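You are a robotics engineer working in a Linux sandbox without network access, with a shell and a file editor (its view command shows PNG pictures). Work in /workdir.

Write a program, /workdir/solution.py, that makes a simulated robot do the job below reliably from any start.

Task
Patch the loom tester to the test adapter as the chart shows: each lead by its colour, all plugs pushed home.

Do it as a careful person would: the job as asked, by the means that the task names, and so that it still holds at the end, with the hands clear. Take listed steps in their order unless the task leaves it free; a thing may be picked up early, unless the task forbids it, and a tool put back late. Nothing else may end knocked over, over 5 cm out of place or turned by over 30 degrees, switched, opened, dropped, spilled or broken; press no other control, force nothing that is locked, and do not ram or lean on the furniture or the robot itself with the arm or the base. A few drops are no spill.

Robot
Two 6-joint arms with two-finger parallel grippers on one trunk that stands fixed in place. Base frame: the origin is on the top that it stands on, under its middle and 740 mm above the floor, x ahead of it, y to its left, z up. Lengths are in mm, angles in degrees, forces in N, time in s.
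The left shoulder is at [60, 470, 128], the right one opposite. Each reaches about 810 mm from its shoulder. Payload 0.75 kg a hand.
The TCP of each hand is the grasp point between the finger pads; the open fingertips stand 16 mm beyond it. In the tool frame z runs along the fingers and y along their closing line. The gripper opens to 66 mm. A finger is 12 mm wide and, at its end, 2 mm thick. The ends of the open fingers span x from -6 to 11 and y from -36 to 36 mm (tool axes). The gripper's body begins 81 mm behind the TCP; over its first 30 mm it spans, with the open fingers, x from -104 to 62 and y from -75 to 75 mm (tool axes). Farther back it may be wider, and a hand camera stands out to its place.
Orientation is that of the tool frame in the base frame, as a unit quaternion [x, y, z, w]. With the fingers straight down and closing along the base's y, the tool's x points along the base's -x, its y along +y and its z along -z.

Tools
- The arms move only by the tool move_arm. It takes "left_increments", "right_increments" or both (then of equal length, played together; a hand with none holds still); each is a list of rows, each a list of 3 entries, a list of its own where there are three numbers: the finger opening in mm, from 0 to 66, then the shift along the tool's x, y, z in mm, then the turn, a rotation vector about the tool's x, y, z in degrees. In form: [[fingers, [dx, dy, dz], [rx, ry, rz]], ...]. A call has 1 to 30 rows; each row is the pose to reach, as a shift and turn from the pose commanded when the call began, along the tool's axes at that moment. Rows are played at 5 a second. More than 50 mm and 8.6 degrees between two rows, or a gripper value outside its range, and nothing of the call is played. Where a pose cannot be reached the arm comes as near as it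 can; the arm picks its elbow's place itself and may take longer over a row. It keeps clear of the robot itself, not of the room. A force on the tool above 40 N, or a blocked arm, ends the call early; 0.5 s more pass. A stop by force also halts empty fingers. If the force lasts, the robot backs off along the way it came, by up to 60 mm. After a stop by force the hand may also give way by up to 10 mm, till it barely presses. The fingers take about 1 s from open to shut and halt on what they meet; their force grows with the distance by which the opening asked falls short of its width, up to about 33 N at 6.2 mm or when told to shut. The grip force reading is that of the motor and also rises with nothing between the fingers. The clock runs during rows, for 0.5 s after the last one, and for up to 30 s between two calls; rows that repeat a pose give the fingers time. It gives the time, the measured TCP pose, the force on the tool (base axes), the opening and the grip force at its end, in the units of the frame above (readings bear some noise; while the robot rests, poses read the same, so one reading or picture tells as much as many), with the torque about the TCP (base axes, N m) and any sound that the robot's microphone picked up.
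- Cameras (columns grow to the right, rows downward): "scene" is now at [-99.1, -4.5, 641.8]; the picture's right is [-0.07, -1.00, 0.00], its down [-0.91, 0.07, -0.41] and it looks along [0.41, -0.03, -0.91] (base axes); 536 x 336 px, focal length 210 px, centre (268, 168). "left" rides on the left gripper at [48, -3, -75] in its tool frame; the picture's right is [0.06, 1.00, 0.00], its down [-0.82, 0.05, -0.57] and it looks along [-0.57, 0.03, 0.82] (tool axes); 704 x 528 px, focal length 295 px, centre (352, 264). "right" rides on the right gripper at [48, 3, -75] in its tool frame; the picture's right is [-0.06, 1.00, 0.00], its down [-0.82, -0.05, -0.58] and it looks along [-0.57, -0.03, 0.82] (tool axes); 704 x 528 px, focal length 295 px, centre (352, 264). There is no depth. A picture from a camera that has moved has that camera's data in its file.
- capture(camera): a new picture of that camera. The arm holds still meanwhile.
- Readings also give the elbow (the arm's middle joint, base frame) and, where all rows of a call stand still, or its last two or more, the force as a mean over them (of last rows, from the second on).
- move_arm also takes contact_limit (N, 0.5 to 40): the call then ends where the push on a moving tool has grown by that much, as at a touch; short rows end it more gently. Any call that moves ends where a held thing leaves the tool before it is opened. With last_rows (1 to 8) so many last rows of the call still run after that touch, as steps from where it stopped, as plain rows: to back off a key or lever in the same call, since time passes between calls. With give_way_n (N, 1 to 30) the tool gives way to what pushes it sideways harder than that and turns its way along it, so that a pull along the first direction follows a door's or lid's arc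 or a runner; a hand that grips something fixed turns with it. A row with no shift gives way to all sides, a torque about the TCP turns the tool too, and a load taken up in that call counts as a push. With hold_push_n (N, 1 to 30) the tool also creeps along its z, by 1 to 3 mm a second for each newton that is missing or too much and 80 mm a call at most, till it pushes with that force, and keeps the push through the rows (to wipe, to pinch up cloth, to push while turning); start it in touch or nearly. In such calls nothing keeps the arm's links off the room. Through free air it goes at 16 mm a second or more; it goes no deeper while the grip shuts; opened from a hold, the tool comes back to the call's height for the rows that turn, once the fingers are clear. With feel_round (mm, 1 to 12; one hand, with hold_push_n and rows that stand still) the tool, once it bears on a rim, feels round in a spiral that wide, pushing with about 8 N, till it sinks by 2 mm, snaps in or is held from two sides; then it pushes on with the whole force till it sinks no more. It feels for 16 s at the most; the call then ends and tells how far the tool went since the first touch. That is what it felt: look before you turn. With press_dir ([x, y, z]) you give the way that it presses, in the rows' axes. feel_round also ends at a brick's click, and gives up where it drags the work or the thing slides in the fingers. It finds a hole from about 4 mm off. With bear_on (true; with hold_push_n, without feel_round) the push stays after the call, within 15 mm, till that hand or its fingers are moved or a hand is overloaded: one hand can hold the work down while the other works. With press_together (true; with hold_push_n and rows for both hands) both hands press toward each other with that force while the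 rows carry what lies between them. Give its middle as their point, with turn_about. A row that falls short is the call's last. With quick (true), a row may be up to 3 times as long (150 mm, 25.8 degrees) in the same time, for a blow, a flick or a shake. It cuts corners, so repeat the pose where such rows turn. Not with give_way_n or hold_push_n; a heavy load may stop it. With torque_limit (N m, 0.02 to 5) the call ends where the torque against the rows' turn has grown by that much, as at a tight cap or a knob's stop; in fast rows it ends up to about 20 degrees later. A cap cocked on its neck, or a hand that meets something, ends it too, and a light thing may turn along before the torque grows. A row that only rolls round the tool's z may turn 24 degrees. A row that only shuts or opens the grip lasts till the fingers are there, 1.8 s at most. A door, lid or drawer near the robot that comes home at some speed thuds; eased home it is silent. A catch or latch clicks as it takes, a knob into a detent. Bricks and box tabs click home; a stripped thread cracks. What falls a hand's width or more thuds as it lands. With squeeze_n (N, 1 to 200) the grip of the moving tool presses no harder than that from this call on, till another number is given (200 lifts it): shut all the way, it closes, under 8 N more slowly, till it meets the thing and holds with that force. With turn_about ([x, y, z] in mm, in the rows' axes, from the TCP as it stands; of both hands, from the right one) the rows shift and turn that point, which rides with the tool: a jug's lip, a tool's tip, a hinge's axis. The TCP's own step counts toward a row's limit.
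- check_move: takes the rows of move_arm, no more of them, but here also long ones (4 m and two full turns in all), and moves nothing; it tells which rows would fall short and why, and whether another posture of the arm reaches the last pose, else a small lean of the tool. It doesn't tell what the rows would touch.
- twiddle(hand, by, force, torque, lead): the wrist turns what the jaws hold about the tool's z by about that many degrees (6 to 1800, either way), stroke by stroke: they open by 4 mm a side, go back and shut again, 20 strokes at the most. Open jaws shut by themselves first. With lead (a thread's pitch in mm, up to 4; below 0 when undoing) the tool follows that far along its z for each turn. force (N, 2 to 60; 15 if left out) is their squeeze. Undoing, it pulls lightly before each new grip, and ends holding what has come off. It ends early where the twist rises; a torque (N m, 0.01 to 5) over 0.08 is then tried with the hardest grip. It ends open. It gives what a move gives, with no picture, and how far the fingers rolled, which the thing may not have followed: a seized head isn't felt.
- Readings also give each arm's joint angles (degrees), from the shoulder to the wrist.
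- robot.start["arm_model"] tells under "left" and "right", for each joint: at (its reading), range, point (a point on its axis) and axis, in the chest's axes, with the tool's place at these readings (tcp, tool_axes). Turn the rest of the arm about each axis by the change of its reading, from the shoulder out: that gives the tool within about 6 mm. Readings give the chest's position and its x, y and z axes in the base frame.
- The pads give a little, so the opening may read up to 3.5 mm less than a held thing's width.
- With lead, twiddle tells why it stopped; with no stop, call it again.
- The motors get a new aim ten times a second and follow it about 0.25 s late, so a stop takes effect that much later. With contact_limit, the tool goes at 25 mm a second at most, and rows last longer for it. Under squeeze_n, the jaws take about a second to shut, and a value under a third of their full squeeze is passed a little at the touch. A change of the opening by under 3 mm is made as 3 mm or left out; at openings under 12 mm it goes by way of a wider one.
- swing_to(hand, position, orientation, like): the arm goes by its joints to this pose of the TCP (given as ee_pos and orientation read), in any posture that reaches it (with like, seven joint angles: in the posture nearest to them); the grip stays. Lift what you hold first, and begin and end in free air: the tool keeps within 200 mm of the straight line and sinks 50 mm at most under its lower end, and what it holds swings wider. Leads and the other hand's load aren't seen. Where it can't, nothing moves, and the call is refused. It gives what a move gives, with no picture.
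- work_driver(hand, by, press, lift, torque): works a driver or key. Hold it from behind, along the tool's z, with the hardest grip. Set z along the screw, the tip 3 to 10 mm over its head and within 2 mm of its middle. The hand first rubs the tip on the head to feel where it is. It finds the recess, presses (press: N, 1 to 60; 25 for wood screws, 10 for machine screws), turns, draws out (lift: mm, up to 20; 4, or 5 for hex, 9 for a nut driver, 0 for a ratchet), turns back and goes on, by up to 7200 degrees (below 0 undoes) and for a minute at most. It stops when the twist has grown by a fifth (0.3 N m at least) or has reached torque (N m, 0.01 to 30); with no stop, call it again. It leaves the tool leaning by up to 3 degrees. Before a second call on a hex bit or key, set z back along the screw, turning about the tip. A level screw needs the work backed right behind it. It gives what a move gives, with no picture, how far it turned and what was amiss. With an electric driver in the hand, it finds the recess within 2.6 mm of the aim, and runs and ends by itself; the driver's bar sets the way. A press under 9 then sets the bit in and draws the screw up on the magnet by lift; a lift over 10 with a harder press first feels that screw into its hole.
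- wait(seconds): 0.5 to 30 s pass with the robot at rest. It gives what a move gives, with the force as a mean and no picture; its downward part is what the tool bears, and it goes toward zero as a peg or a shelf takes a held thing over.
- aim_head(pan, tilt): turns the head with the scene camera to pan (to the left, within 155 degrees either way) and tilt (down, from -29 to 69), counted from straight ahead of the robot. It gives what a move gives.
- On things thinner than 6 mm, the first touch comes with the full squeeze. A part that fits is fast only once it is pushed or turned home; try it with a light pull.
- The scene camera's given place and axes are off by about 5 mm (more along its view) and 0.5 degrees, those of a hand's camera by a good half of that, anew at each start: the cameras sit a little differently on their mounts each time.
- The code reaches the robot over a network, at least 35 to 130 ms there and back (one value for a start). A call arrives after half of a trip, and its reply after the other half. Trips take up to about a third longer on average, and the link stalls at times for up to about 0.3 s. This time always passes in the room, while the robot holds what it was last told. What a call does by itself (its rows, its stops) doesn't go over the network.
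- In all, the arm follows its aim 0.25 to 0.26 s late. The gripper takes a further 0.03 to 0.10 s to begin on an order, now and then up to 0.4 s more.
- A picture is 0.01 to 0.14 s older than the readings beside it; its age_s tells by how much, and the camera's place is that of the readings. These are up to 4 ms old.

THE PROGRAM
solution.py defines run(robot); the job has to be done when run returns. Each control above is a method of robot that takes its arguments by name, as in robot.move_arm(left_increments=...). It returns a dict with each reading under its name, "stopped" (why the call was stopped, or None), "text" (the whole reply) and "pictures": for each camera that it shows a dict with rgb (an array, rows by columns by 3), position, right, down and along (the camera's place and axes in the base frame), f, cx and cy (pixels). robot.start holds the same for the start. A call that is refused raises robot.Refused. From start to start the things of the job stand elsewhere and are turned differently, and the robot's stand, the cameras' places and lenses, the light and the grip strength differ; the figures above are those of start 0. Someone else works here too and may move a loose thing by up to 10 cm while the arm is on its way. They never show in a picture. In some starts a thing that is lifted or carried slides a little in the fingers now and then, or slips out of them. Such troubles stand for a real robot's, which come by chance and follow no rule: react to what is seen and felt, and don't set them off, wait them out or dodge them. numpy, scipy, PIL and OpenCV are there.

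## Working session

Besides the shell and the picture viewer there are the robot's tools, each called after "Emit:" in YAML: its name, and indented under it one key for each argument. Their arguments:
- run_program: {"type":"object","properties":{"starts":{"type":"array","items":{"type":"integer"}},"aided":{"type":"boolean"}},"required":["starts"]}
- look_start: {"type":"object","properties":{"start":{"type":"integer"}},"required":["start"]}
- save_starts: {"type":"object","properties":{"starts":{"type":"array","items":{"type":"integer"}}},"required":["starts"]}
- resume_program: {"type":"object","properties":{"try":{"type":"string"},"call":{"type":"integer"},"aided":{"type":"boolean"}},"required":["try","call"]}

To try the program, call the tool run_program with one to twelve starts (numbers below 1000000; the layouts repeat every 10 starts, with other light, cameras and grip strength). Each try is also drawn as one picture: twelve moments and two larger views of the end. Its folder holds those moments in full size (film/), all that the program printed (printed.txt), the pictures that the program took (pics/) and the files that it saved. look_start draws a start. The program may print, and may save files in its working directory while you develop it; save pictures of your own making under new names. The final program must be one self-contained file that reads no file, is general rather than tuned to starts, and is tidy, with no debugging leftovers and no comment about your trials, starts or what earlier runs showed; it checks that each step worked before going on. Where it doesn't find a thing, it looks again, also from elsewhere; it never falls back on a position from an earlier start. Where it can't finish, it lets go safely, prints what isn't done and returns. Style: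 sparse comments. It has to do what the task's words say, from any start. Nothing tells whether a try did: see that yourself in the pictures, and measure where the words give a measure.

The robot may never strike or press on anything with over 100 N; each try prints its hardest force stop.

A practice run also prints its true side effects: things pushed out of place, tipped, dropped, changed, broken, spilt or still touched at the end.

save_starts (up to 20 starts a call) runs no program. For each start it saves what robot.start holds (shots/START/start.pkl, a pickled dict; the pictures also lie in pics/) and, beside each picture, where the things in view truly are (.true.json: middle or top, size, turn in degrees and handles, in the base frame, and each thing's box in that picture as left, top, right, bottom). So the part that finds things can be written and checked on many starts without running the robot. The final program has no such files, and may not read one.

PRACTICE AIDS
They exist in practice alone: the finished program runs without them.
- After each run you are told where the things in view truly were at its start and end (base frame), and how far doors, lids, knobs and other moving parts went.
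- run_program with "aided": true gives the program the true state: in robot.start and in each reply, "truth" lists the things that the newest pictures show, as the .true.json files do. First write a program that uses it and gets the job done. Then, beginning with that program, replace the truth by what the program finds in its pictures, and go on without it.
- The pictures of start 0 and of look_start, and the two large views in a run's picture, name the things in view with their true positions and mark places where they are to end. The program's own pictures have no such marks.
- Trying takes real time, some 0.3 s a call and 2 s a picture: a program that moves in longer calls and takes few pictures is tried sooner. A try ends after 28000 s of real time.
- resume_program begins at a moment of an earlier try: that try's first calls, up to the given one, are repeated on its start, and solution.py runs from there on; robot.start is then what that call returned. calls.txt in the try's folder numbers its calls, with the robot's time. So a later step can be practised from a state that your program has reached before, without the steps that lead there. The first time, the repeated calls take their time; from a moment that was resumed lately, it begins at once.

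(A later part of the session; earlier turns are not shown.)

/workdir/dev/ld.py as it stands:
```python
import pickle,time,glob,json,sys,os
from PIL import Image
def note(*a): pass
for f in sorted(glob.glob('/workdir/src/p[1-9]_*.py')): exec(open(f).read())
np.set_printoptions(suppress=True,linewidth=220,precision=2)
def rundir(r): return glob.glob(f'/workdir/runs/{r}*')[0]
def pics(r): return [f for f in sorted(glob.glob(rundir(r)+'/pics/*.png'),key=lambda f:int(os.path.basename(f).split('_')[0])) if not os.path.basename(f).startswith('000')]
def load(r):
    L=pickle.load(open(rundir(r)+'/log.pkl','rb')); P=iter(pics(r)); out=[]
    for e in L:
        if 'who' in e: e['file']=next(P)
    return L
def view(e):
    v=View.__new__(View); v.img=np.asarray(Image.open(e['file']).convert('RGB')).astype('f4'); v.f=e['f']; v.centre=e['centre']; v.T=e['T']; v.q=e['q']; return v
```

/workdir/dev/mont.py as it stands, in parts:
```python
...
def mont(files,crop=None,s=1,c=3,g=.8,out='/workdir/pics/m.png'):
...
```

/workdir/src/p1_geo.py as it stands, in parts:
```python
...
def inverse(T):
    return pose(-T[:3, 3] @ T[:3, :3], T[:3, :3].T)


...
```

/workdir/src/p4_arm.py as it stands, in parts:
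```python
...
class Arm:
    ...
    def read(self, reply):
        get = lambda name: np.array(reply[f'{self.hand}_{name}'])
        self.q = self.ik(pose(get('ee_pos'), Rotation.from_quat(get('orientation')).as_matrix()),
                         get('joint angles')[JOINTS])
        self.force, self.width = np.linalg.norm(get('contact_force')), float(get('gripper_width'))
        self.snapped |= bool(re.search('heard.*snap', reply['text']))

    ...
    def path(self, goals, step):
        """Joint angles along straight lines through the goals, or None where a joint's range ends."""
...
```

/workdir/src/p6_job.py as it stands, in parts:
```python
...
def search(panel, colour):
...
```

```bash
cd /workdir && cat > dev/dig.py <<'E'
import sys,re,glob
for d in sys.argv[1:]:
  for f in sorted(glob.glob(f'/workdir/runs/{d}*/printed.txt')):
    out=[];cur=None
    def flush():
        if cur: out.append(cur)
    for l in open(f):
        l=l.rstrip()
        m=re.match(r'\[(\d+)#(\d+)\] (.*)',l)
        if m:
            b=m.group(3)
            if b.startswith('=== next'):
                flush(); w=b.split(); cur=f"{m.group(1)}:{w[2][0].upper()}{w[3][:3]}"+('*' if w[4]!='()' else '')+(f' pull{float(w[-1]):.0f}' if float(w[-1]) else ''); force=0
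            elif cur is None: continue
            elif b.startswith('grasp'):
                g=dict(re.findall(r'(\w+):([-\w.]+)',b)); 
                if float(g['cost'])>0: cur+=f" g({g['pitch']},{g['roll']},{g['skew']},{g['along']},{g['opening']}{',hi' if g['floor']!='0' else ''})"
            elif b.startswith('place'): cur+=' move'+b[b.index(' ',7):].replace(' ',',').replace(',','(',1)
            elif b.startswith('aimed') and b.split()[1:3]!=['0','0']: cur+=' miss'
            elif b.startswith('push') and b.endswith('True'): cur+=' F'+b.split()[1]
            elif b.startswith('push 6') and ' F' in cur or b.startswith('push 6') and 'seat' in cur: cur+=' again'
            elif b.startswith('seat'):
                x=float(re.search(r'\[ *([-\d.]+)',b).group(1)); q=float(b.split()[-2]); sh=float(b.split()[-1])
                if abs(x)>1.5 or q<.6 or sh<.6: cur+=f' seat({x},{q},{sh})'
            elif b.startswith('inhand wide'): cur+=' wide'
            elif b.startswith('options ()'): flush(); cur='final'
        elif 'side:' in l and cur: cur+=' !!'+l.split('side: ')[1][:70]
        elif 'pop' in l and cur: cur+=' POP'
        elif 'heard' in l and 'snap' not in l and cur: cur+=' '+l.split('heard: ')[1]
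        elif 'stopped in' in l and cur: cur+=' STOP'
        elif l.startswith(('All ten','Not plugged','Giving','calls','Traceback')): flush(); cur=None; out.append(l)
    print(f.split('/')[-2],' | '.join(out))
E
python dev/dig.py 019
```

```text
019_start0 35:Lred pull113 g(30,29,0,1,17) F11 | 70:Rred g(30,-8,0,-3,20) F11 | 102:Lyel pull29 g(30,22,0,-3,24) F12 | 138:Ryel g(0,-8,0,-10,24) move(-40,50) | 159:Ryel g(0,0,0,7,20,hi) move(-20,15) | 179:Lgre pull68 g(10,0,0,7,20,hi) move(68.29,0) | 199:Rgre g(30,-29,0,1,24) miss miss miss miss miss miss !!the green plug does not find its socket | 276:Rbla pull34 F12 | 309:Lbla g(30,8,0,-3,24) F13 | 345:Rgre g(30,0,0,7,24) move(20,0) | 364:Ryel F10 | 395:Lgre F11 | 427:Rgre g(30,0,0,1,24) wide !!the plug sits badly in the fingers | 455:Rblu F11 | 488:Lblu F11 | 524:Rgre g(30,0,0,-3,17,hi) move(0,45) | 540:Rgre g(30,0,0,-14,17,hi) move(0,40) | 560:Rgre g(30,0,0,-14,20,hi) move(0,40) | 581:Rgre g(30,0,0,7,24,hi) move(0,45) | 599:Rgre g(30,0,0,1,24) miss F13 | final | All ten plugs are home. | calls 668 robot s 899.1 cpu 75
019_start1 38:Rbla g(30,-22,0,-3,24) F13 | 73:Ryel pull31 g(25,-29,0,1,17) F11 | 102:Lyel g(30,22,0,-3,24) F11 | 131:Lbla g(25,15,0,-3,24) F12 | 160:Lgre pull122 F11 | 188:Rgre F12 | 225:Lred F15 | 259:Rred F10 seat(1.6,0.93,1.0) | 289:Lblu F15 | 321:Rblu F11 | final | All ten plugs are home. | calls 381 robot s 573.8 cpu 65
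019_start3 38:Lgre pull97 g(30,22,0,-10,17) F11 | 66:Rbla pull100 g(0,0,0,1,17,hi) move(99.92,75) | 85:Ryel g(30,-22,0,-3,24) F11 | 118:Lyel g(30,0,8,-7,24,hi) move(0,-40) | 136:Rgre g(25,-15,0,-3,24) miss F11 | 172:Lbla g(30,8,0,-3,24) F11 | 202:Rbla g(30,-8,0,-3,24) F11 | 232:Lyel F15 | 264:Lred g(30,0,0,-3,20) F12 | 300:Rred F11 | 335:Rblu F12 | 369:Lblu F12 | final | All ten plugs are home. | calls 423 robot s 642.4 cpu 68
019_start4 35:Lbla g(30,29,0,-3,24) miss F13 | 73:Rbla g(30,0,0,-7,17) F12 | 110:Ryel pull38 g(0,0,0,-3,17,hi) move(38.50,40) | 128:Lyel g(30,15,8,-3,24) F13 | 170:Ryel g(30,-8,0,-3,24) F11 seat(1.8,0.99,1.0) | 207:Lgre pull27 g(30,8,0,-3,24) F11 | 240:Rgre g(30,-15,0,-3,24) F13 | 277:Rblu F11 | 310:Lblu F11 | 344:Lred pull122 g(30,0,0,-14,17,hi) move(122.49,-35) | 365:Rred F12 | 400:Lred F11 | final seat(1.6,1.0,1.0) | All ten plugs are home. | calls 460 robot s 674.5 cpu 65
```

Emit:
run_program:
  starts: [15,16,17,18,19,12]
  aided: true

```text
start 15: the program ran to its end; ended at 630 s after 437 calls; force stops 0; side effects: none; picture: runs/020_start15/film.png
truly, at the start (base frame, mm): red patch lead middle [254.0, -86.0, 3.0]; red plug middle [258.0, -384.0, 6.0], turned 177.0 degrees; red plug middle [300.0, 204.0, 7.0], turned -19.0 degrees; yellow patch lead middle [121.0, -24.0, 3.0]; green patch lead middle [168.0, -46.0, 2.0]; green plug middle [150.0, -345.0, 7.0], turned 177.0 degrees; green plug middle [186.0, 252.0, 7.0], turned -4.0 degrees; blue patch lead middle [287.0, 73.0, 2.0]; blue plug middle [292.0, -224.0, 7.0], turned 178.0 degrees; blue plug middle [274.0, 371.0, 7.0], turned -179.0 degrees; black patch lead middle [148.0, 58.0, 3.0]; black plug middle [148.0, -241.0, 6.0], turned 0.0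 degrees; black plug middle [157.0, 356.0, 6.0], turned 177.0 degrees
truly, at the end (base frame, mm): red patch lead middle [238.0, -48.0, 20.0]; red plug middle [123.0, -260.0, 45.0], turned -91.0 degrees; red plug middle [123.0, 140.0, 45.0], turned 89.0 degrees; yellow patch lead middle [221.0, 0.0, 18.0]; yellow plug middle [123.0, -220.0, 45.0], turned -90.0 degrees; yellow plug middle [124.0, 220.0, 45.0], turned -90.0 degrees; green patch lead middle [216.0, -23.0, 17.0]; green plug middle [124.0, -180.0, 45.0], turned -91.0 degrees; green plug middle [123.0, 100.0, 45.0], turned -89.0 degrees; blue patch lead middle [242.0, 61.0, 21.0]; blue plug middle [124.0, -140.0, 45.0], turned -92.0 degrees; blue plug middle [123.0, 260.0, 45.0], turned 88.0 degrees; black patch lead middle [223.0, 17.0, 19.0]; black plug middle [123.0, -100.0, 45.0], turned 90.0 degrees; black plug middle [124.0, 180.0, 45.0], turned -88.0 degrees

start 16: the program ran to its end; ended at 594 s after 394 calls; force stops 0; side effects: none; picture: runs/020_start16/film.png
truly, at the start (base frame, mm): red patch lead middle [262.0, -65.0, 2.0]; red plug middle [260.0, -364.0, 7.0], turned -1.0 degrees; red plug middle [264.0, 234.0, 7.0], turned -179.0 degrees; yellow patch lead middle [151.0, 75.0, 3.0]; yellow plug middle [141.0, -222.0, 6.0], turned 0.0 degrees; yellow plug middle [156.0, 371.0, 6.0], turned -179.0 degrees; green patch lead middle [169.0, -108.0, 3.0]; green plug middle [217.0, -402.0, 6.0], turned 8.0 degrees; blue patch lead middle [313.0, 8.0, 2.0]; blue plug middle [322.0, -291.0, 7.0], turned 1.0 degrees; blue plug middle [304.0, 306.0, 7.0], turned -178.0 degrees; black patch lead middle [280.0, 28.0, 2.0]; black plug middle [288.0, -271.0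, 7.0], turned -176.0 degrees; black plug middle [271.0, 327.0, 7.0], turned 1.0 degrees
truly, at the end (base frame, mm): red patch lead middle [242.0, -52.0, 19.0]; red plug middle [123.0, -260.0, 45.0], turned -119.0 degrees; red plug middle [123.0, 140.0, 45.0], turned 90.0 degrees; yellow patch lead middle [224.0, 0.0, 18.0]; yellow plug middle [123.0, -220.0, 45.0], turned -90.0 degrees; yellow plug middle [123.0, 220.0, 45.0], turned -90.0 degrees; green patch lead middle [251.0, -31.0, 16.0]; green plug middle [124.0, -180.0, 45.0], turned -91.0 degrees; green plug middle [123.0, 100.0, 45.0], turned 89.0 degrees; blue patch lead middle [245.0, 58.0, 24.0]; blue plug middle [123.0, -140.0, 45.0], turned 91.0 degrees; blue plug middle [124.0, 260.0, 45.0], turned 92.0 degrees; black patch lead middle [255.0, 3.0, 19.0]; black plug middle [123.0, -100.0, 45.0], turned 91.0 degrees; black plug middle [123.0, 180.0, 45.0], turned 89.0 degrees

start 17: the program ran to its end; ended at 631 s after 449 calls; force stops 0; side effects: none; picture: runs/020_start17/film.png
truly, at the start (base frame, mm): red patch lead middle [256.0, -59.0, 3.0]; red plug middle [240.0, -358.0, 6.0], turned -2.0 degrees; red plug middle [264.0, 239.0, 6.0], turned 177.0 degrees; yellow patch lead middle [125.0, -32.0, 3.0]; green patch lead middle [247.0, -72.0, 2.0]; green plug middle [285.0, -366.0, 6.0], turned -180.0 degrees; green plug middle [237.0, 223.0, 7.0], turned -10.0 degrees; blue patch lead middle [303.0, 18.0, 2.0]; blue plug middle [312.0, -280.0, 7.0], turned -180.0 degrees; blue plug middle [293.0, 317.0, 7.0], turned -177.0 degrees; black patch lead middle [196.0, 83.0, 4.0]; black plug middle [295.0, -177.0, 8.0], turned -148.0 degrees; black plug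 middle [214.0, 376.0, 6.0], turned -8.0 degrees
truly, at the end (base frame, mm): red patch lead middle [244.0, -57.0, 20.0]; red plug middle [123.0, -260.0, 45.0], turned 92.0 degrees; red plug middle [124.0, 140.0, 45.0], turned 88.0 degrees; yellow patch lead middle [219.0, -1.0, 17.0]; yellow plug middle [123.0, -220.0, 45.0], turned -90.0 degrees; yellow plug middle [125.0, 220.0, 45.0], turned -90.0 degrees; green patch lead middle [252.0, -67.0, 18.0]; green plug middle [124.0, -180.0, 45.0], turned 91.0 degrees; green plug middle [123.0, 100.0, 45.0], turned 89.0 degrees; blue patch lead middle [244.0, 59.0, 23.0]; blue plug middle [123.0, -140.0, 45.0], turned -98.0 degrees; blue plug middle [123.0, 260.0, 45.0], turned 91.0 degrees; black patch lead middle [261.0, 57.0, 16.0]; black plug middle [123.0, -100.0, 45.0], turned -108.0 degrees; black plug middle [123.0, 180.0, 45.0], turned 91.0 degrees

start 18: the program ran to its end; ended at 891 s after 589 calls; force stops 0; side effects: none; picture: runs/020_start18/film.png
truly, at the start (base frame, mm): red patch lead middle [137.0, -71.0, 2.0]; red plug middle [158.0, -370.0, 7.0], turned 4.0 degrees; yellow patch lead middle [140.0, -22.0, 3.0]; yellow plug middle [153.0, 273.0, 6.0], turned 6.0 degrees; green patch lead middle [208.0, -91.0, 3.0]; green plug middle [224.0, -390.0, 7.0], turned -175.0 degrees; green plug middle [179.0, 205.0, 7.0], turned 33.0 degrees; blue patch lead middle [187.0, 129.0, 3.0]; blue plug middle [228.0, 425.0, 7.0], turned 176.0 degrees; black patch lead middle [181.0, 1.0, 3.0]; black plug middle [164.0, -297.0, 7.0], turned -5.0 degrees; black plug middle [196.0, 300.0, 7.0], turned -180.0 degrees
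truly, at the end (base frame, mm): red patch lead middle [163.0, -63.0, 9.0]; red plug middle [123.0, -260.0, 45.0], turned -89.0 degrees; red plug middle [118.0, 222.0, 7.0], turned 1.0 degrees; yellow patch lead middle [216.0, 3.0, 15.0]; yellow plug middle [123.0, -220.0, 45.0], turned 91.0 degrees; yellow plug middle [123.0, 220.0, 45.0], turned 89.0 degrees; green patch lead middle [262.0, -20.0, 17.0]; green plug middle [123.0, -180.0, 45.0], turned 93.0 degrees; green plug middle [123.0, 100.0, 45.0], turned 90.0 degrees; blue patch lead middle [234.0, 43.0, 21.0]; blue plug middle [123.0, -140.0, 45.0], turned -90.0 degrees; blue plug middle [124.0, 260.0, 45.0], turned -91.0 degrees; black patch lead middle [197.0, 22.0, 14.0]; black plug middle [124.0, -100.0, 45.0], turned -91.0 degrees; black plug middle [123.0, 180.0, 45.0], turned 90.0 degrees

start 19: the program ran to its end; ended at 567 s after 383 calls; force stops 0; side effects: none; picture: runs/020_start19/film.png
truly, at the start (base frame, mm): red patch lead middle [213.0, -107.0, 4.0]; red plug middle [162.0, -379.0, 7.0], turned -170.0 degrees; red plug middle [211.0, 150.0, 7.0], turned 36.0 degrees; yellow patch lead middle [138.0, -19.0, 3.0]; yellow plug middle [141.0, -318.0, 6.0], turned 2.0 degrees; green patch lead middle [189.0, 26.0, 2.0]; green plug middle [176.0, -271.0, 7.0], turned 170.0 degrees; green plug middle [194.0, 325.0, 7.0], turned -2.0 degrees; blue patch lead middle [286.0, -28.0, 2.0]; blue plug middle [287.0, -327.0, 7.0], turned -1.0 degrees; blue plug middle [285.0, 271.0, 7.0], turned -179.0 degrees; black patch lead middle [259.0, 49.0, 2.0]; black plug middle [243.0, -249.0, 7.0], turned -179.0 degrees; black plug middle [276.0, 348.0, 7.0], turned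 -3.0 degrees
truly, at the end (base frame, mm): red patch lead middle [225.0, -68.0, 17.0]; red plug middle [123.0, -260.0, 45.0], turned -90.0 degrees; red plug middle [123.0, 140.0, 45.0], turned -88.0 degrees; yellow patch lead middle [170.0, -2.0, 25.0]; yellow plug middle [124.0, -220.0, 45.0], turned -91.0 degrees; yellow plug middle [124.0, 220.0, 45.0], turned -90.0 degrees; green patch lead middle [198.0, 14.0, 21.0]; green plug middle [123.0, -180.0, 45.0], turned -92.0 degrees; green plug middle [124.0, 100.0, 45.0], turned 87.0 degrees; blue patch lead middle [244.0, 57.0, 19.0]; blue plug middle [123.0, -140.0, 45.0], turned -91.0 degrees; blue plug middle [123.0, 260.0, 45.0], turned 93.0 degrees; black patch lead middle [257.0, 59.0, 18.0]; black plug middle [123.0, -100.0, 45.0], turned -93.0 degrees; black plug middle [125.0, 180.0, 45.0], turned 91.0 degrees

start 12: the program ran to its end; ended at 628 s after 437 calls; force stops 0; side effects: none; picture: runs/020_start12/film.png
truly, at the start (base frame, mm): red patch lead middle [244.0, -39.0, 2.0]; red plug middle [243.0, -338.0, 7.0], turned 0.0 degrees; red plug middle [246.0, 260.0, 7.0], turned -178.0 degrees; yellow patch lead middle [124.0, 44.0, 3.0]; yellow plug middle [112.0, 343.0, 6.0], turned -178.0 degrees; green patch lead middle [194.0, -46.0, 2.0]; green plug middle [197.0, -345.0, 7.0], turned -4.0 degrees; green plug middle [192.0, 253.0, 7.0], turned 0.0 degrees; blue patch lead middle [309.0, 28.0, 2.0]; blue plug middle [310.0, -271.0, 7.0], turned -1.0 degrees; blue plug middle [309.0, 327.0, 7.0], turned -180.0 degrees; black patch lead middle [288.0, -73.0, 2.0]; black plug middle [293.0, -372.0, 7.0], turned -177.0 degrees; black plug middle [282.0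, 226.0, 7.0], turned 1.0 degrees
truly, at the end (base frame, mm): red patch lead middle [243.0, -54.0, 17.0]; red plug middle [123.0, -260.0, 45.0], turned 91.0 degrees; red plug middle [124.0, 140.0, 45.0], turned 88.0 degrees; yellow patch lead middle [224.0, 0.0, 18.0]; yellow plug middle [123.0, -220.0, 45.0], turned -90.0 degrees; yellow plug middle [124.0, 220.0, 45.0], turned -90.0 degrees; green patch lead middle [249.0, -47.0, 20.0]; green plug middle [125.0, -180.0, 45.0], turned -91.0 degrees; green plug middle [124.0, 100.0, 45.0], turned -90.0 degrees; blue patch lead middle [243.0, 58.0, 19.0]; blue plug middle [123.0, -140.0, 45.0], turned 96.0 degrees; blue plug middle [124.0, 260.0, 45.0], turned 92.0 degrees; black patch lead middle [267.0, 39.0, 18.0]; black plug middle [123.0, -100.0, 45.0], turned 105.0 degrees; black plug middle [123.0, 180.0, 45.0], turned 90.0 degrees
```

```bash
cd /workdir && python dev/dig.py 020
```

```text
020_start12 35:Ryel pull21 g(25,-29,0,-10,17) F12 | 68:Lyel g(30,29,0,-3,17) miss miss miss miss F13 seat(1.7,0.94,1.0) | 133:Lgre g(30,29,0,-3,24) miss F11 | 172:Rgre g(30,-15,0,-3,24) F12 seat(1.7,0.82,1.0) | 206:Lred F11 | 239:Rred F12 | 273:Rbla F10 | 303:Lbla F15 | 344:Rblu F11 | 376:Lblu F12 | final | All ten plugs are home. | calls 437 robot s 627.9 cpu 68
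020_start15 35:Rbla pull38 g(0,0,0,-3,20,hi) move(37.57,50) | 57:Lbla g(30,29,0,-3,24) F13 | 95:Ryel g(30,-29,-16,-3,24) F11 | 137:Lyel g(30,29,0,-3,24) F15 | 178:Rbla g(30,-8,0,-3,24) F13 | 216:Lgre pull25 g(30,29,8,-3,20) F11 | 247:Rgre g(30,-22,0,-3,24) F15 | 285:Rblu F10 | 315:Lblu F11 | 348:Rred F11 | 382:Lred F11 | final | All ten plugs are home. | calls 437 robot s 629.5 cpu 67
020_start16 35:Lgre pull79 g(10,29,0,7,17) move(79.10,-75) | 53:Ryel pull52 g(30,-29,0,-3,24) F11 | 80:Lyel g(30,22,0,-3,24) F11 | 113:Rgre g(30,-8,0,-3,24) F13 | 147:Lgre g(30,8,0,-3,24) F13 | 186:Lbla F11 | 217:Rbla F11 | 250:Rred F11 | 276:Lred F15 | 307:Rblu F12 | 339:Lblu F11 | final | All ten plugs are home. | calls 394 robot s 594.0 cpu 68
020_start17 32:Ryel g(30,-29,-8,-7,20) F13 | 76:Lyel g(0,29,0,7,17) move(0,-55) | 96:Lyel g(30,22,0,-3,24) STOP !!the left arm was stopped in row 7 (left hand): the held thing left the | 114:Lgre F10 | 147:Rgre F12 | 180:Lred F12 | 216:Rred F11 | 245:Lyel g(25,22,0,-7,17) F10 seat(1.7,0.98,1.0) | 278:Rbla pull49 g(30,0,0,1,17) F11 | 315:Lbla F12 | 355:Rblu F11 | 392:Lblu F11 | final | All ten plugs are home. | calls 449 robot s 631.0 cpu 66
020_start18 46:Lred pull49 !!there is no room to take the plug | 51:Rbla g(10,0,180,-3,17,hi) move(0,30) | 72:Lgre g(30,0,8,7,20,hi) move(0,-45) | 88:Ryel g(0,0,0,7,24,hi) move(20,75) | 109:Rblu pull103 g(0,0,0,-3,17,hi) move(103.05,85) | 126:Lred pull50 !!there is no room to take the plug | 132:Lred pull50 !!there is no room to take the plug | 137:Rgre F11 | 170:Lgre F11 | 203:Lred pull50 !!there is no room to take the plug | 208:Rbla g(0,0,0,-14,24,hi) STOP !!the right arm was stopped in row 2 (right hand): the held thing left t | 229:Ryel g(25,0,0,-3,24) miss F11 | 269:Lred pull51 !!there is no room to take the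 plug | 275:Rblu wide !!the right arm cannot turn that way | 299:Rbla g(25,-22,0,-3,24) miss miss F15 | 349:Rblu g(30,0,0,-3,17,hi) move(-20,-15) | 365:Lred pull51 !!there is no room to take the plug | 371:Rblu g(30,0,0,7,24,hi) move(0,-15) | 389:Lred pull51 !!there is no room to take the plug | 395:Rblu F11 | 425:Lred pull51 !!there is no room to take the plug | 431:Lyel g(25,29,0,-3,24) F13 | 461:Lred pull51 !!there is no room to take the plug | 468:Lblu F11 | 495:Lred pull51 !!there is no room to take the plug | 500:Lbla F11 | 532:Rred g(25,-15,0,1,24) F11 | final | Not plugged in: red (left box) | calls 589 robot s 890.5 cpu 108
020_start19 35:Rgre g(30,-8,0,-3,24) F12 | 63:Ryel g(0,0,0,7,17,hi) move(0,50) | 82:Lgre g(30,8,0,-3,24) F13 seat(2.0,0.92,1.0) | 114:Lyel g(30,29,0,-3,24) F12 | 142:Ryel g(30,-8,-16,-3,24) F11 seat(1.6,1.0,1.0) | 170:Rbla F12 | 202:Lbla F10 | 228:Lred pull66 g(30,0,0,-10,24) F12 | 264:Rred g(30,-15,-8,-3,24) F11 | 302:Rblu F12 | 329:Lblu F12 | final seat(1.9,0.99,1.0) | All ten plugs are home. | calls 383 robot s 566.5 cpu 67
```

```bash
cd /workdir && grep -E "push|seat" runs/020_start17/printed.txt | awk -F'[][#]' '$2>=265 && $2<=280' | cut -c1-120; echo; grep -E "push|seat" runs/020_start19/printed.txt | awk -F'[][#]' '$2>=215 && $2<=230 || $2>=100 && $2<=115' | cut -c1-120; echo;  grep -E "push|seat" runs/020_start12/printed.txt | awk -F'[][#]' '$2>=195 && $2<=207' | cut -c1-120; cat > dev/seat.py <<'E'
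exec(open('/workdir/dev/ld.py').read())
import re
for r in sys.argv[1:]:
  for d in sorted(glob.glob(f'/workdir/runs/{r}*')):
    L=pickle.load(open(d+'/log.pkl','rb')); hist={}
    for e in L:
        if 'who' in e and e['truth']:
            for t in e['truth']:
                if t['name'].endswith('plug') and t['centre'][0]<135 and t['centre'][2]>40:
                    h=hist.setdefault(('L' if t['centre'][1]>0 else 'R')+t['name'][:3],[])
                    if not h or h[-1][1]!=t['centre'][0]: h.append((e['n'],t['centre'][0]))
    print(d[-11:],' '.join(k+':'+'>'.join(f'{x:.0f}' for n,x in h) for k,h in hist.items()))
E
python dev/seat.py 019 020 012
```

```text
[272#39] push 6 [-9.5 -0.4  1.1] [0.4 0.8 0.1] [-2.6  8.1  0.3] False
[273#39] push 10 [-15.4   0.3   1.7] [ 0.3  0.6 -0.3] [ 11.  -13.4  -5.2] True
[278#40] seat yellow [1.7 0.3 0.1] 0.98 1.00

[105#22] push 6 [-7.3 -0.4  0.9] [ 0.1  0.4 -0.1] [0.1 9.9 2.6] False
[106#22] push 10 [-11.5  -0.4   0.9] [ 0.4  0.1 -0.8] [ 14.2 -15.9  -3.4] False
[107#22] push 11 [-12.8  -0.    0.8] [ 0.  -0.4 -0.2] [ 17.9 -16.7  -2. ] False
[108#22] push 12 [-14.   -0.1   0.6] [ 0.4 -0.3 -0.3] [ 20.6 -17.4  -3. ] False
[109#22] push 13 [-16.4  -0.2   0.8] [ 0.4 -0.1 -0.1] [ 18.9 -16.8  -2.7] True
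[114#23] seat green [ 2.   0.4 -0.5] 0.92 1.00
[222#38] push 6 [-9.7  0.1  1. ] [ 0.3  0.8 -0.2] [-1.2  8.1  1.3] False
[223#38] push 10 [-14.7  -0.    1.9] [ 0.4  0.5 -0.1] [ 14.  -15.1  -3.2] True
[228#39] seat black [ 1.3  0.5 -0.8] 1.00 0.91

[198#29] push 6 [-7.2 -0.3  0.4] [-0.2  0.5  0.2] [-1.  -9.3  2.5] False
[199#29] push 10 [-11.2  -0.8   1.3] [-0.3  0.7  0.3] [ 3.8 -6.9 -0.7] False
[200#29] push 11 [-12.7  -0.5   0.8] [-0.   0.1  0. ] [ 6.9 -8.7  2.5] False
[201#29] push 12 [-15.1  -0.6   1.2] [-0.5  0.3  0.3] [ 8.4 -9.9  0.7] True
[206#30] seat green [ 1.7 -0.7  0.1] 0.82 1.00
/019_start0 Lred:123 Rred:124 Lyel:123 Rbla:123 Lbla:123 Ryel:124 Lgre:124 Rblu:124 Lblu:123 Rgre:124
/019_start1 Rbla:123 Ryel:123 Lyel:123 Lbla:124 Lgre:123 Rgre:123 Lred:123 Rred:124 Lblu:124 Rblu:123
/019_start3 Lgre:123 Ryel:123 Rgre:123 Lbla:123 Rbla:123 Lyel:124 Lred:123 Rred:124 Rblu:123 Lblu:124
/019_start4 Lbla:123 Rbla:124 Lyel:123 Ryel:124 Lgre:123 Rgre:123 Rblu:123 Lblu:124 Rred:123 Lred:123
020_start12 Ryel:123 Lyel:124 Lgre:124 Rgre:125 Lred:124 Rred:123 Rbla:123 Lbla:123 Rblu:123 Lblu:124
020_start15 Lbla:124 Ryel:123 Lyel:124 Rbla:123 Lgre:123 Rgre:124 Rblu:124 Lblu:123 Rred:123 Lred:123
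020_start16 Ryel:123 Lyel:123 Rgre:124 Lgre:123 Lbla:123 Rbla:123 Rred:123 Lred:123 Rblu:123 Lblu:124
020_start17 Ryel:123 Lgre:123 Rgre:124 Lred:124 Rred:123 Lyel:125 Rbla:123 Lbla:123 Rblu:123 Lblu:123
020_start18 Rgre:123 Lgre:123 Ryel:123 Rbla:124 Rblu:123 Lyel:123 Lblu:124 Lbla:123 Rred:123
020_start19 Rgre:123 Lgre:124 Lyel:124 Ryel:124 Rbla:123 Lbla:125 Lred:123 Rred:123 Rblu:123 Lblu:123
/012_start0 Lbla:123 Rbla:123 Lyel:123 Ryel:123
/012_start1 Rbla:127>124 Lbla:124 Ryel:123 Lyel:123 Rgre:124 Lgre:123 Rred:123 Rblu:124 Lblu:127 Lred:127
/012_start2 Ryel:123 Lyel:127>124>123 Lgre:123 Rgre:124 Lred:123 Rred:124 Rbla:123 Lbla:124 Rblu:123 Lblu:123
/012_start4 Lbla:123
```

```bash
cd /workdir && grep -E "calib|labels|plugs \{" runs/020_start18/printed.txt | head -24 | cut -c1-200; python - <<'E'
exec(open('/workdir/dev/ld.py').read())
sys.path.insert(0,'dev'); from mont import mont
L=load('020_start18')
e=[e for e in L if 'who' in e and 46<=e['n']<=51]; print([(x['n'],x['who'],x['file']) for x in e])
mont([e[0]['file']],None,1.3,1)
E
```

```text
[24#7] calib [ -0.    0.1  -0.1   1.4   1.6   3.9  -2.2  -0.8  -0.8   0.2   0.1  -0.3 103.  178.   -0.2] 1 (2 5 3 2) 0.22 [1.1 1.3 1.5 2.2] [ 0.6 -0.3 -0.5  1.1 -0.  -0.8 -0.1  0.4]
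[29#9] calib [  0.    0.5  -0.4   1.5   2.    3.7  -2.1  -0.9  -0.6   0.1   0.   -0.3 102.5 179.   -0.4] 3 (3 4 6 3 2) 0.28 [1.7 1.8 2.2 2.2] [ 0.3 -0.3 -0.8  1.1  0.3 -0.8  0.1  0.4]
[29#9] labels 12345 0.90
[29#9] plugs {red:(109.62 225.44 89.94 2.29) yellow:(146.25 271.00 95.60 2.30) green:(172.19 202.87 100.23 2.23)}
[29#9] plugs {red:(108.97 225.55 90.30 2.20) yellow:(145.75 271.30 95.97 2.25) green:(171.62 203.01 99.59 2.35) black:(188.32 297.59 90.21 2.13)}
[29#9] plugs {green:(171.75 203.45 100.23 2.34) black:(188.29 297.91 90.56 2.09)}
[29#9] plugs {green:(171.77 203.45 100.02 2.20) blue:(221.88 423.09 86.29 2.20)}
[29#9] plugs {green:(172.26 203.16 100.17 2.32) blue:(222.31 423.05 86.11 2.25) black:(188.74 297.18 90.52 2.18)}
[29#9] plugs {red:(109.85 225.40 90.75 2.20) yellow:(146.53 270.78 96.07 2.24) green:(172.14 203.35 99.89 2.27)}
[29#9] plugs {red:(109.66 225.41 90.12 2.26) yellow:(146.29 270.67 95.68 2.32)}
[40#14] calib [  -0.    -0.2   -0.2   -0.3   -0.7   -3.7    0.5   -0.9    1.1   -0.1    0.1   -0.   114.5 -179.9   -0. ] 1 (4 3 3 3 4) 0.20 [1.3 1.3 1.6 2.1] [ 0.1 -0.2 -0.1  0.3 -0.4 -0.5 -0.1  0.6]
[45#16] calib [   0.     0.    -0.1   -0.    -0.7   -3.9    0.6   -0.4    1.1    0.1   -0.     0.1  113.1 -179.8    0. ] 3 (5 5 5 3 4) 0.19 [1.4 1.8 2.  2.1] [ 0.1 -0.5  0.1  0.1 -0.6 -0.5 -0.   0.8]
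[45#16] labels ABCDE 0.92
[45#16] plugs {red:(161.56 -369.44 -85.71 2.14) yellow:(124.85 -317.09 -86.66 2.13) blue:(132.59 -163.48 -105.21 2.11)}
[45#16] plugs {red:(161.18 -369.56 -86.12 2.19) yellow:(124.35 -317.27 -86.96 2.14) green:(227.40 -389.60 -85.34 2.24) blue:(132.48 -161.49 -105.25 1.89) black:(166.80 -297.03 -94.01 2.05)}
[45#16] plugs {red:(161.31 -369.36 -86.12 2.21) yellow:(124.60 -317.00 -86.96 2.15) green:(227.47 -389.54 -85.26 2.19) black:(167.21 -296.62 -94.10 1.88)}
[45#16] plugs {green:(227.50 -389.31 -85.55 2.25)}
[45#16] plugs {red:(161.44 -369.39 -86.28 2.24) green:(227.71 -389.55 -85.52 2.16) blue:(132.92 -162.87 -105.40 2.00)}
[45#16] plugs {red:(161.38 -369.42 -85.98 2.05) yellow:(124.76 -317.15 -86.96 2.03) blue:(132.21 -163.41 -105.51 2.03)}
[45#16] plugs {yellow:(124.73 -316.60 -86.46 2.17) blue:(132.58 -163.47 -105.64 2.21)}
[48#17] plugs {red:(109.33 225.22 89.70 2.32) yellow:(145.89 270.80 95.32 2.20) green:(171.81 202.79 100.92 2.10) black:(188.78 297.46 90.27 2.15)}
[54#18] plugs {red:(161.59 -369.28 -85.98 2.26) yellow:(124.85 -317.19 -86.74 2.33) green:(227.85 -389.67 -83.95 2.07) black:(167.45 -296.78 -93.93 2.02)}
[75#20] plugs {red:(109.89 225.40 90.08 2.37) yellow:(146.33 270.88 95.79 2.39) green:(171.82 202.46 100.51 2.14) black:(187.57 296.00 89.69 2.31)}
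[91#22] plugs {red:(160.79 -369.50 -87.92 2.30) yellow:(124.92 -317.00 -86.47 2.33) green:(225.96 -378.84 -85.87 1.97)}
[(48, 'view_from/hover', '/workdir/runs/020_start18/pics/063_left.png')]
```

View /workdir/pics/m.png

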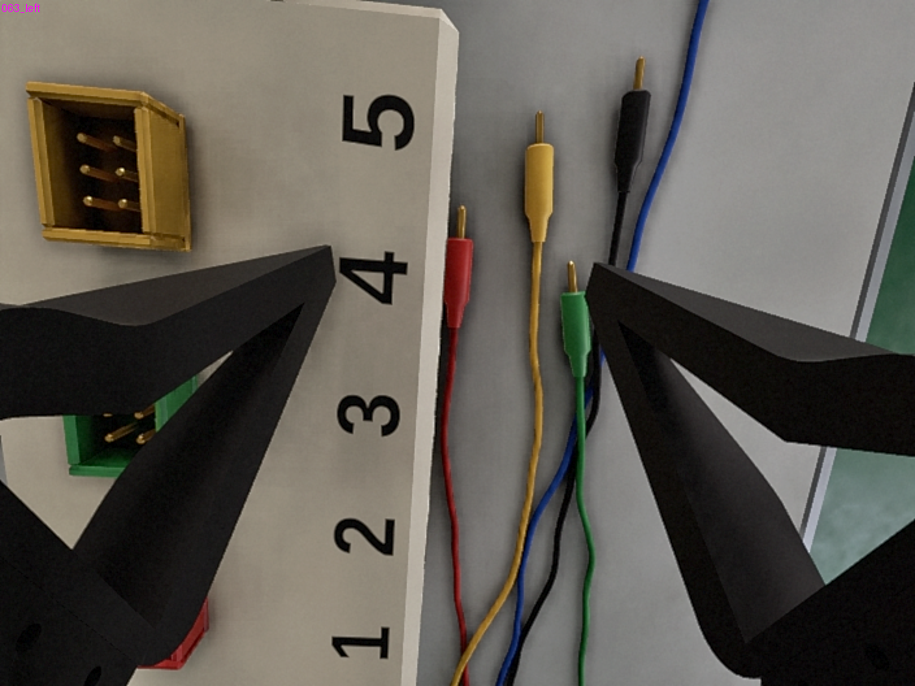

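```bash
cd /workdir && cat > dev/inh.py <<'E'
exec(open('/workdir/dev/ld.py').read())
import re
rows=[]
for r in sys.argv[1:]:
  for d in sorted(glob.glob(f'/workdir/runs/{r}*')):
    name=d.split('/')[-1]; L=load(name); txt=open(d+'/printed.txt').read().splitlines()
    for i,e in enumerate(L):
        if e.get('fn')=='plug_in_hand' and 'result' in e and i+1<len(L) and L[i+1].get('fn')=='fit_box':
            lk=L[i-1]; side=1 if lk['hand']=='left' else -1
            t=[t for t in lk['truth'] if t['name']==lk['colour']+' plug' and t['centre'][1]*side>0 and t['centre'][2]>25]
            if not t: continue
            t=t[0]; box=L[i+1]['result'][0]; P=inverse(box)@lk['tool']@e['result']
            g=[l for l in txt if re.match(r'\[(\d+)#',l) and ' grasp ' in l and int(re.match(r'\[(\d+)',l).group(1))<e['n']][-1]
            g=dict(re.findall(r'(\w+):([-\w.]+)',g))
            miss=sum(1 for l in txt if ' aimed ' in l and 0<int(re.match(r'\[(\d+)',l).group(1))-e['n']<70 and not any(' === next' in m and e['n']<int(re.match(r'\[(\d+)',m).group(1))<int(re.match(r'\[(\d+)',l).group(1)) for m in txt))-1
            tp=np.array(t['centre'])-[110,180*side,45]
            rows.append(dict(run=name,n=e['n'],look=lk,prior=e['args'][2],res=e['result'],box=box,true=tp,tilt=t['tilt'],g=g,miss=miss))
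            err=P[:3,3]-tp; et=np.degrees(-np.arcsin(P[2,0]))+90-t['tilt']
            if miss or abs(err[2])>1.5 or abs(et)>2.5 or abs(err[1])>1.5: print(name[-7:],e['n'],lk['hand'][0],lk['colour'],g['pitch'],g['roll'],g['along'],'err',err,'tilt true',t['tilt'],'err %.1f'%et,'miss',miss)
pickle.dump(rows,open('/workdir/dev/inh.pkl','wb')); print(len(rows))
E
python dev/inh.py 019 020
```

```text
_start0 55 l red 30 29 1 err [ 0.28 -0.5   1.63] tilt true 92 err -2.6 miss 0
_start0 223 r green 30 -29 1 err [-0.5   0.2   1.19] tilt true 90 err -0.3 miss 6
_start0 619 r green 30 0 1 err [-0.75 -0.33 -1.68] tilt true 81 err 8.9 miss 1
_start3 156 r green 25 -15 -3 err [0.25 0.13 1.36] tilt true 90 err -0.2 miss 1
_start4 52 l black 30 29 -3 err [ 0.1  -0.11  0.54] tilt true 90 err -0.4 miss 1
start12 91 l yellow 30 29 -3 err [0.22 0.36 1.95] tilt true 104 err -14.7 miss 4
start12 152 l green 30 29 -3 err [0.61 0.21 1.75] tilt true 91 err -1.4 miss 1
start16 69 r yellow 30 -29 -3 err [0.48 0.1  2.05] tilt true 91 err -1.0 miss 0
start17 59 r yellow 30 -29 -7 err [ 0.36 -0.04  0.69] tilt true 93 err -3.4 miss 0
start17 164 r green 30 0 -3 err [-0.1   0.3   0.91] tilt true 94 err -4.3 miss 0
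start18 248 r yellow 25 0 -3 err [ 0.04 -0.48 -1.81] tilt true 81 err 8.9 miss 1
start18 314 r black 25 -22 -3 err [-1.17 -0.29  2.26] tilt true 104 err -14.1 miss 2
100
```

```bash
cd /workdir && sed -n '/^\[275#.*next/,/^\[299#/p' runs/020_start18/printed.txt | cut -c1-170; sed -n '/^\[427#.*next/,/^\[455#/p' runs/019_start0/printed.txt | cut -c1-170
```

```text
[275#46] === next right blue () 0
[278#47] plugs {blue:(265.18 -259.75 -89.85 2.34) black:(182.93 -297.91 -78.85 2.38)}
[279#47] grasp {pitch:30 roll:0 skew:0 along:-3 opening:24 floor:0 for_plugging:True cost:0.00} 0.00 31.88 0.00
[281#47] settle 0 0.52
[282#48] near [ 0.1  0.1  0.4  0.1  0.  -0.2] 0.91
      truth [262.0, -260.0, 7.0] 90
[284#48] settle 1 0.78
[285#48] down [-0.2 -0.1  0.8 -0.1  0.2  0.1]
[288#48] shut [ 0.9 -0.   1.1 -0.2 -0.2  0.2] 11.30
      truth [263.0, -260.0, 6.0] 90
[291#48] settle 0 1.39
[292#49] inhand [-0.6 -0.3 -0. ] [-0.   0.1  0.7] 0.60
      truth [157.0, -141.0, 44.0] 106
[292#49] inhand free (([ 0.  -0.  -2.1] [-0.   6.1  0.2] 0.65))
[292#49] inhand wide [ 0.   0.1 -1.4] [ 0.  13.6 -0.5] 0.75
blue plug, right side: the right arm cannot turn that way
[299#49] options ((-2.51 1 black) (30.74 0 red) (31.60 1 blue) (60.38 0 yellow))
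[427#52] === next right green () 0
[430#53] plugs {green:(205.47 -133.07 150.81 2.18)}
[431#53] grasp {pitch:30 roll:0 skew:0 along:1 opening:24 floor:0 for_plugging:True cost:1.20} 14.70 38.52 13.50
[435#53] settle 2 0.71
[436#54] near [ 0.4 -0.3  1.6 -0.8 -1.4 -1.7] 0.61
      truth [204.0, -128.0, 10.0] 74
[440#54] settle 3 0.24
[441#54] down [ 0.4  0.4 -0.2  0.2 -0.1  0. ]
[444#54] shut [ 0.3  0.4 -0.2  0.2  0.2 -0.1] 11.40
      truth [204.0, -127.0, 10.0] 74
[447#54] settle 0 1.03
[448#55] inhand [0.9 0.  0. ] [-0.  -0.1 -0.6] 0.45
      truth [156.0, -181.0, 49.0] 74
[448#55] inhand free (([1.1 0.1 2.2] [ -0.4 -16.4  -0.4] 0.85))
[448#55] inhand wide [1.1 0.1 2.1] [ -0.4 -16.2  -0.4] 0.84
green plug, right side: the plug sits badly in the fingers
[455#55] options ((10.48 1 blue) (22.00 1 green) (36.54 0 blue))
```

```bash
cd /workdir && sed -n '/^\[199#.*next/,/^\[276#/p' runs/019_start0/printed.txt | grep -v truth | cut -c1-150 | head -50; python - <<'E'
exec(open('/workdir/dev/ld.py').read())
sys.path.insert(0,'dev'); from mont import mont
R=pickle.load(open('dev/inh.pkl','rb'))
sel=[r for r in R if (r['run'][-7:],r['n']) in (('_start0',223),('start12',91),('start18',314),('start18',248),('start12',152),('_start4',52))]
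mont([r['look']['file'] for r in sel],(150,20,560,440),1.1,3)
E
```

```text
[199#31] === next right green () 0
[202#32] plugs {yellow:(214.03 -284.88 -80.41 2.20) green:(172.50 -324.57 -97.89 2.34) black:(247.78 -244.84 -83.24 2.15)}
[207#32] grasp {pitch:30 roll:-29 skew:0 along:1 opening:24 floor:0 for_plugging:True cost:5.55} 8.97 12.61 3.00
[210#32] settle 1 0.72
[211#33] near [ 0.3 -0.6 -0.5  0.4 -0.1 -0.9] 0.86
[214#33] settle 2 0.73
[215#33] down [ 0.8 -0.4  0.  -0.3  0.   0.2]
[218#33] shut [ 0.7 -0.3  0.3 -0.2 -0.4  0.1] 11.40
[222#33] settle 1 1.46
[223#34] inhand [-0.4  0.1 -0. ] [-0.  -0.1  1. ] 0.82
[223#34] inhand free (([-0.2  0.2 -1.5] [-0.  -1.5  1.1] 0.90))
[223#34] rings [-0.1 -0.1 -0.6 -0.  -0.3 -0. ] [-0.1 -0.1 -0.6] [1. 1. 1. 1.] pitch 30.07
[227#34] settle 3 0.39
[227#34] aimed 0 0 [ 143.3 -184.6   44.9]
[228#34] enter 5 [-1.9  0.1  0.3] 15.74
[229#34] enter 9 [-2.1  0.1 -1.7] 14.55
[235#34] settle 4 0.33
[235#34] aimed 0 3 [ 143.6 -184.5   47.3]
[236#34] enter 5 [-0.9  1.6 -0.2] 15.39
[237#34] enter 9 [-0.7  1.4  1. ] 20.81
[243#34] settle 4 0.94
[243#34] aimed 0 -3 [ 143.7 -185.3   41. ]
[244#34] enter 5 [-1.5  0.9  0.4] 14.14
[245#34] enter 9 [-1.8  0.8  0.5] 13.03
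[249#34] settle 2 0.59
[249#34] aimed 0 6 [ 144.  -184.4   50.7]
[250#34] enter 5 [-0.6  1.   1. ] 14.91
[251#34] enter 9 [-0.7  1.   1. ] 19.20
[255#34] settle 2 0.48
[255#34] aimed 0 -6 [ 143.8 -184.5   38.2]
[256#34] enter 5 [-0.9  1.6  0.1] 16.11
[257#34] enter 9 [-0.9  1.5  0. ] 21.21
[261#34] settle 2 0.54
[261#34] aimed 3 0 [ 143.7 -181.4   45. ]
[262#34] enter 5 [-0.8  0.6  0.4] 15.60
[263#34] enter 9 [-0.8  1.3 -0.3] 19.44
[266#34] settle 1 0.55
[266#34] aimed -3 0 [ 143.  -187.6   45. ]
[267#34] enter 5 [-1.8  1.8 -0.8] 18.16
[268#34] enter 9 [-2.2  2.1 -0.9] 21.54
green plug, right side: the green plug does not find its socket
[276#34] options ((6.92 1 black) (10.46 1 blue) (17.27 1 yellow) (17.35 0 green))
```

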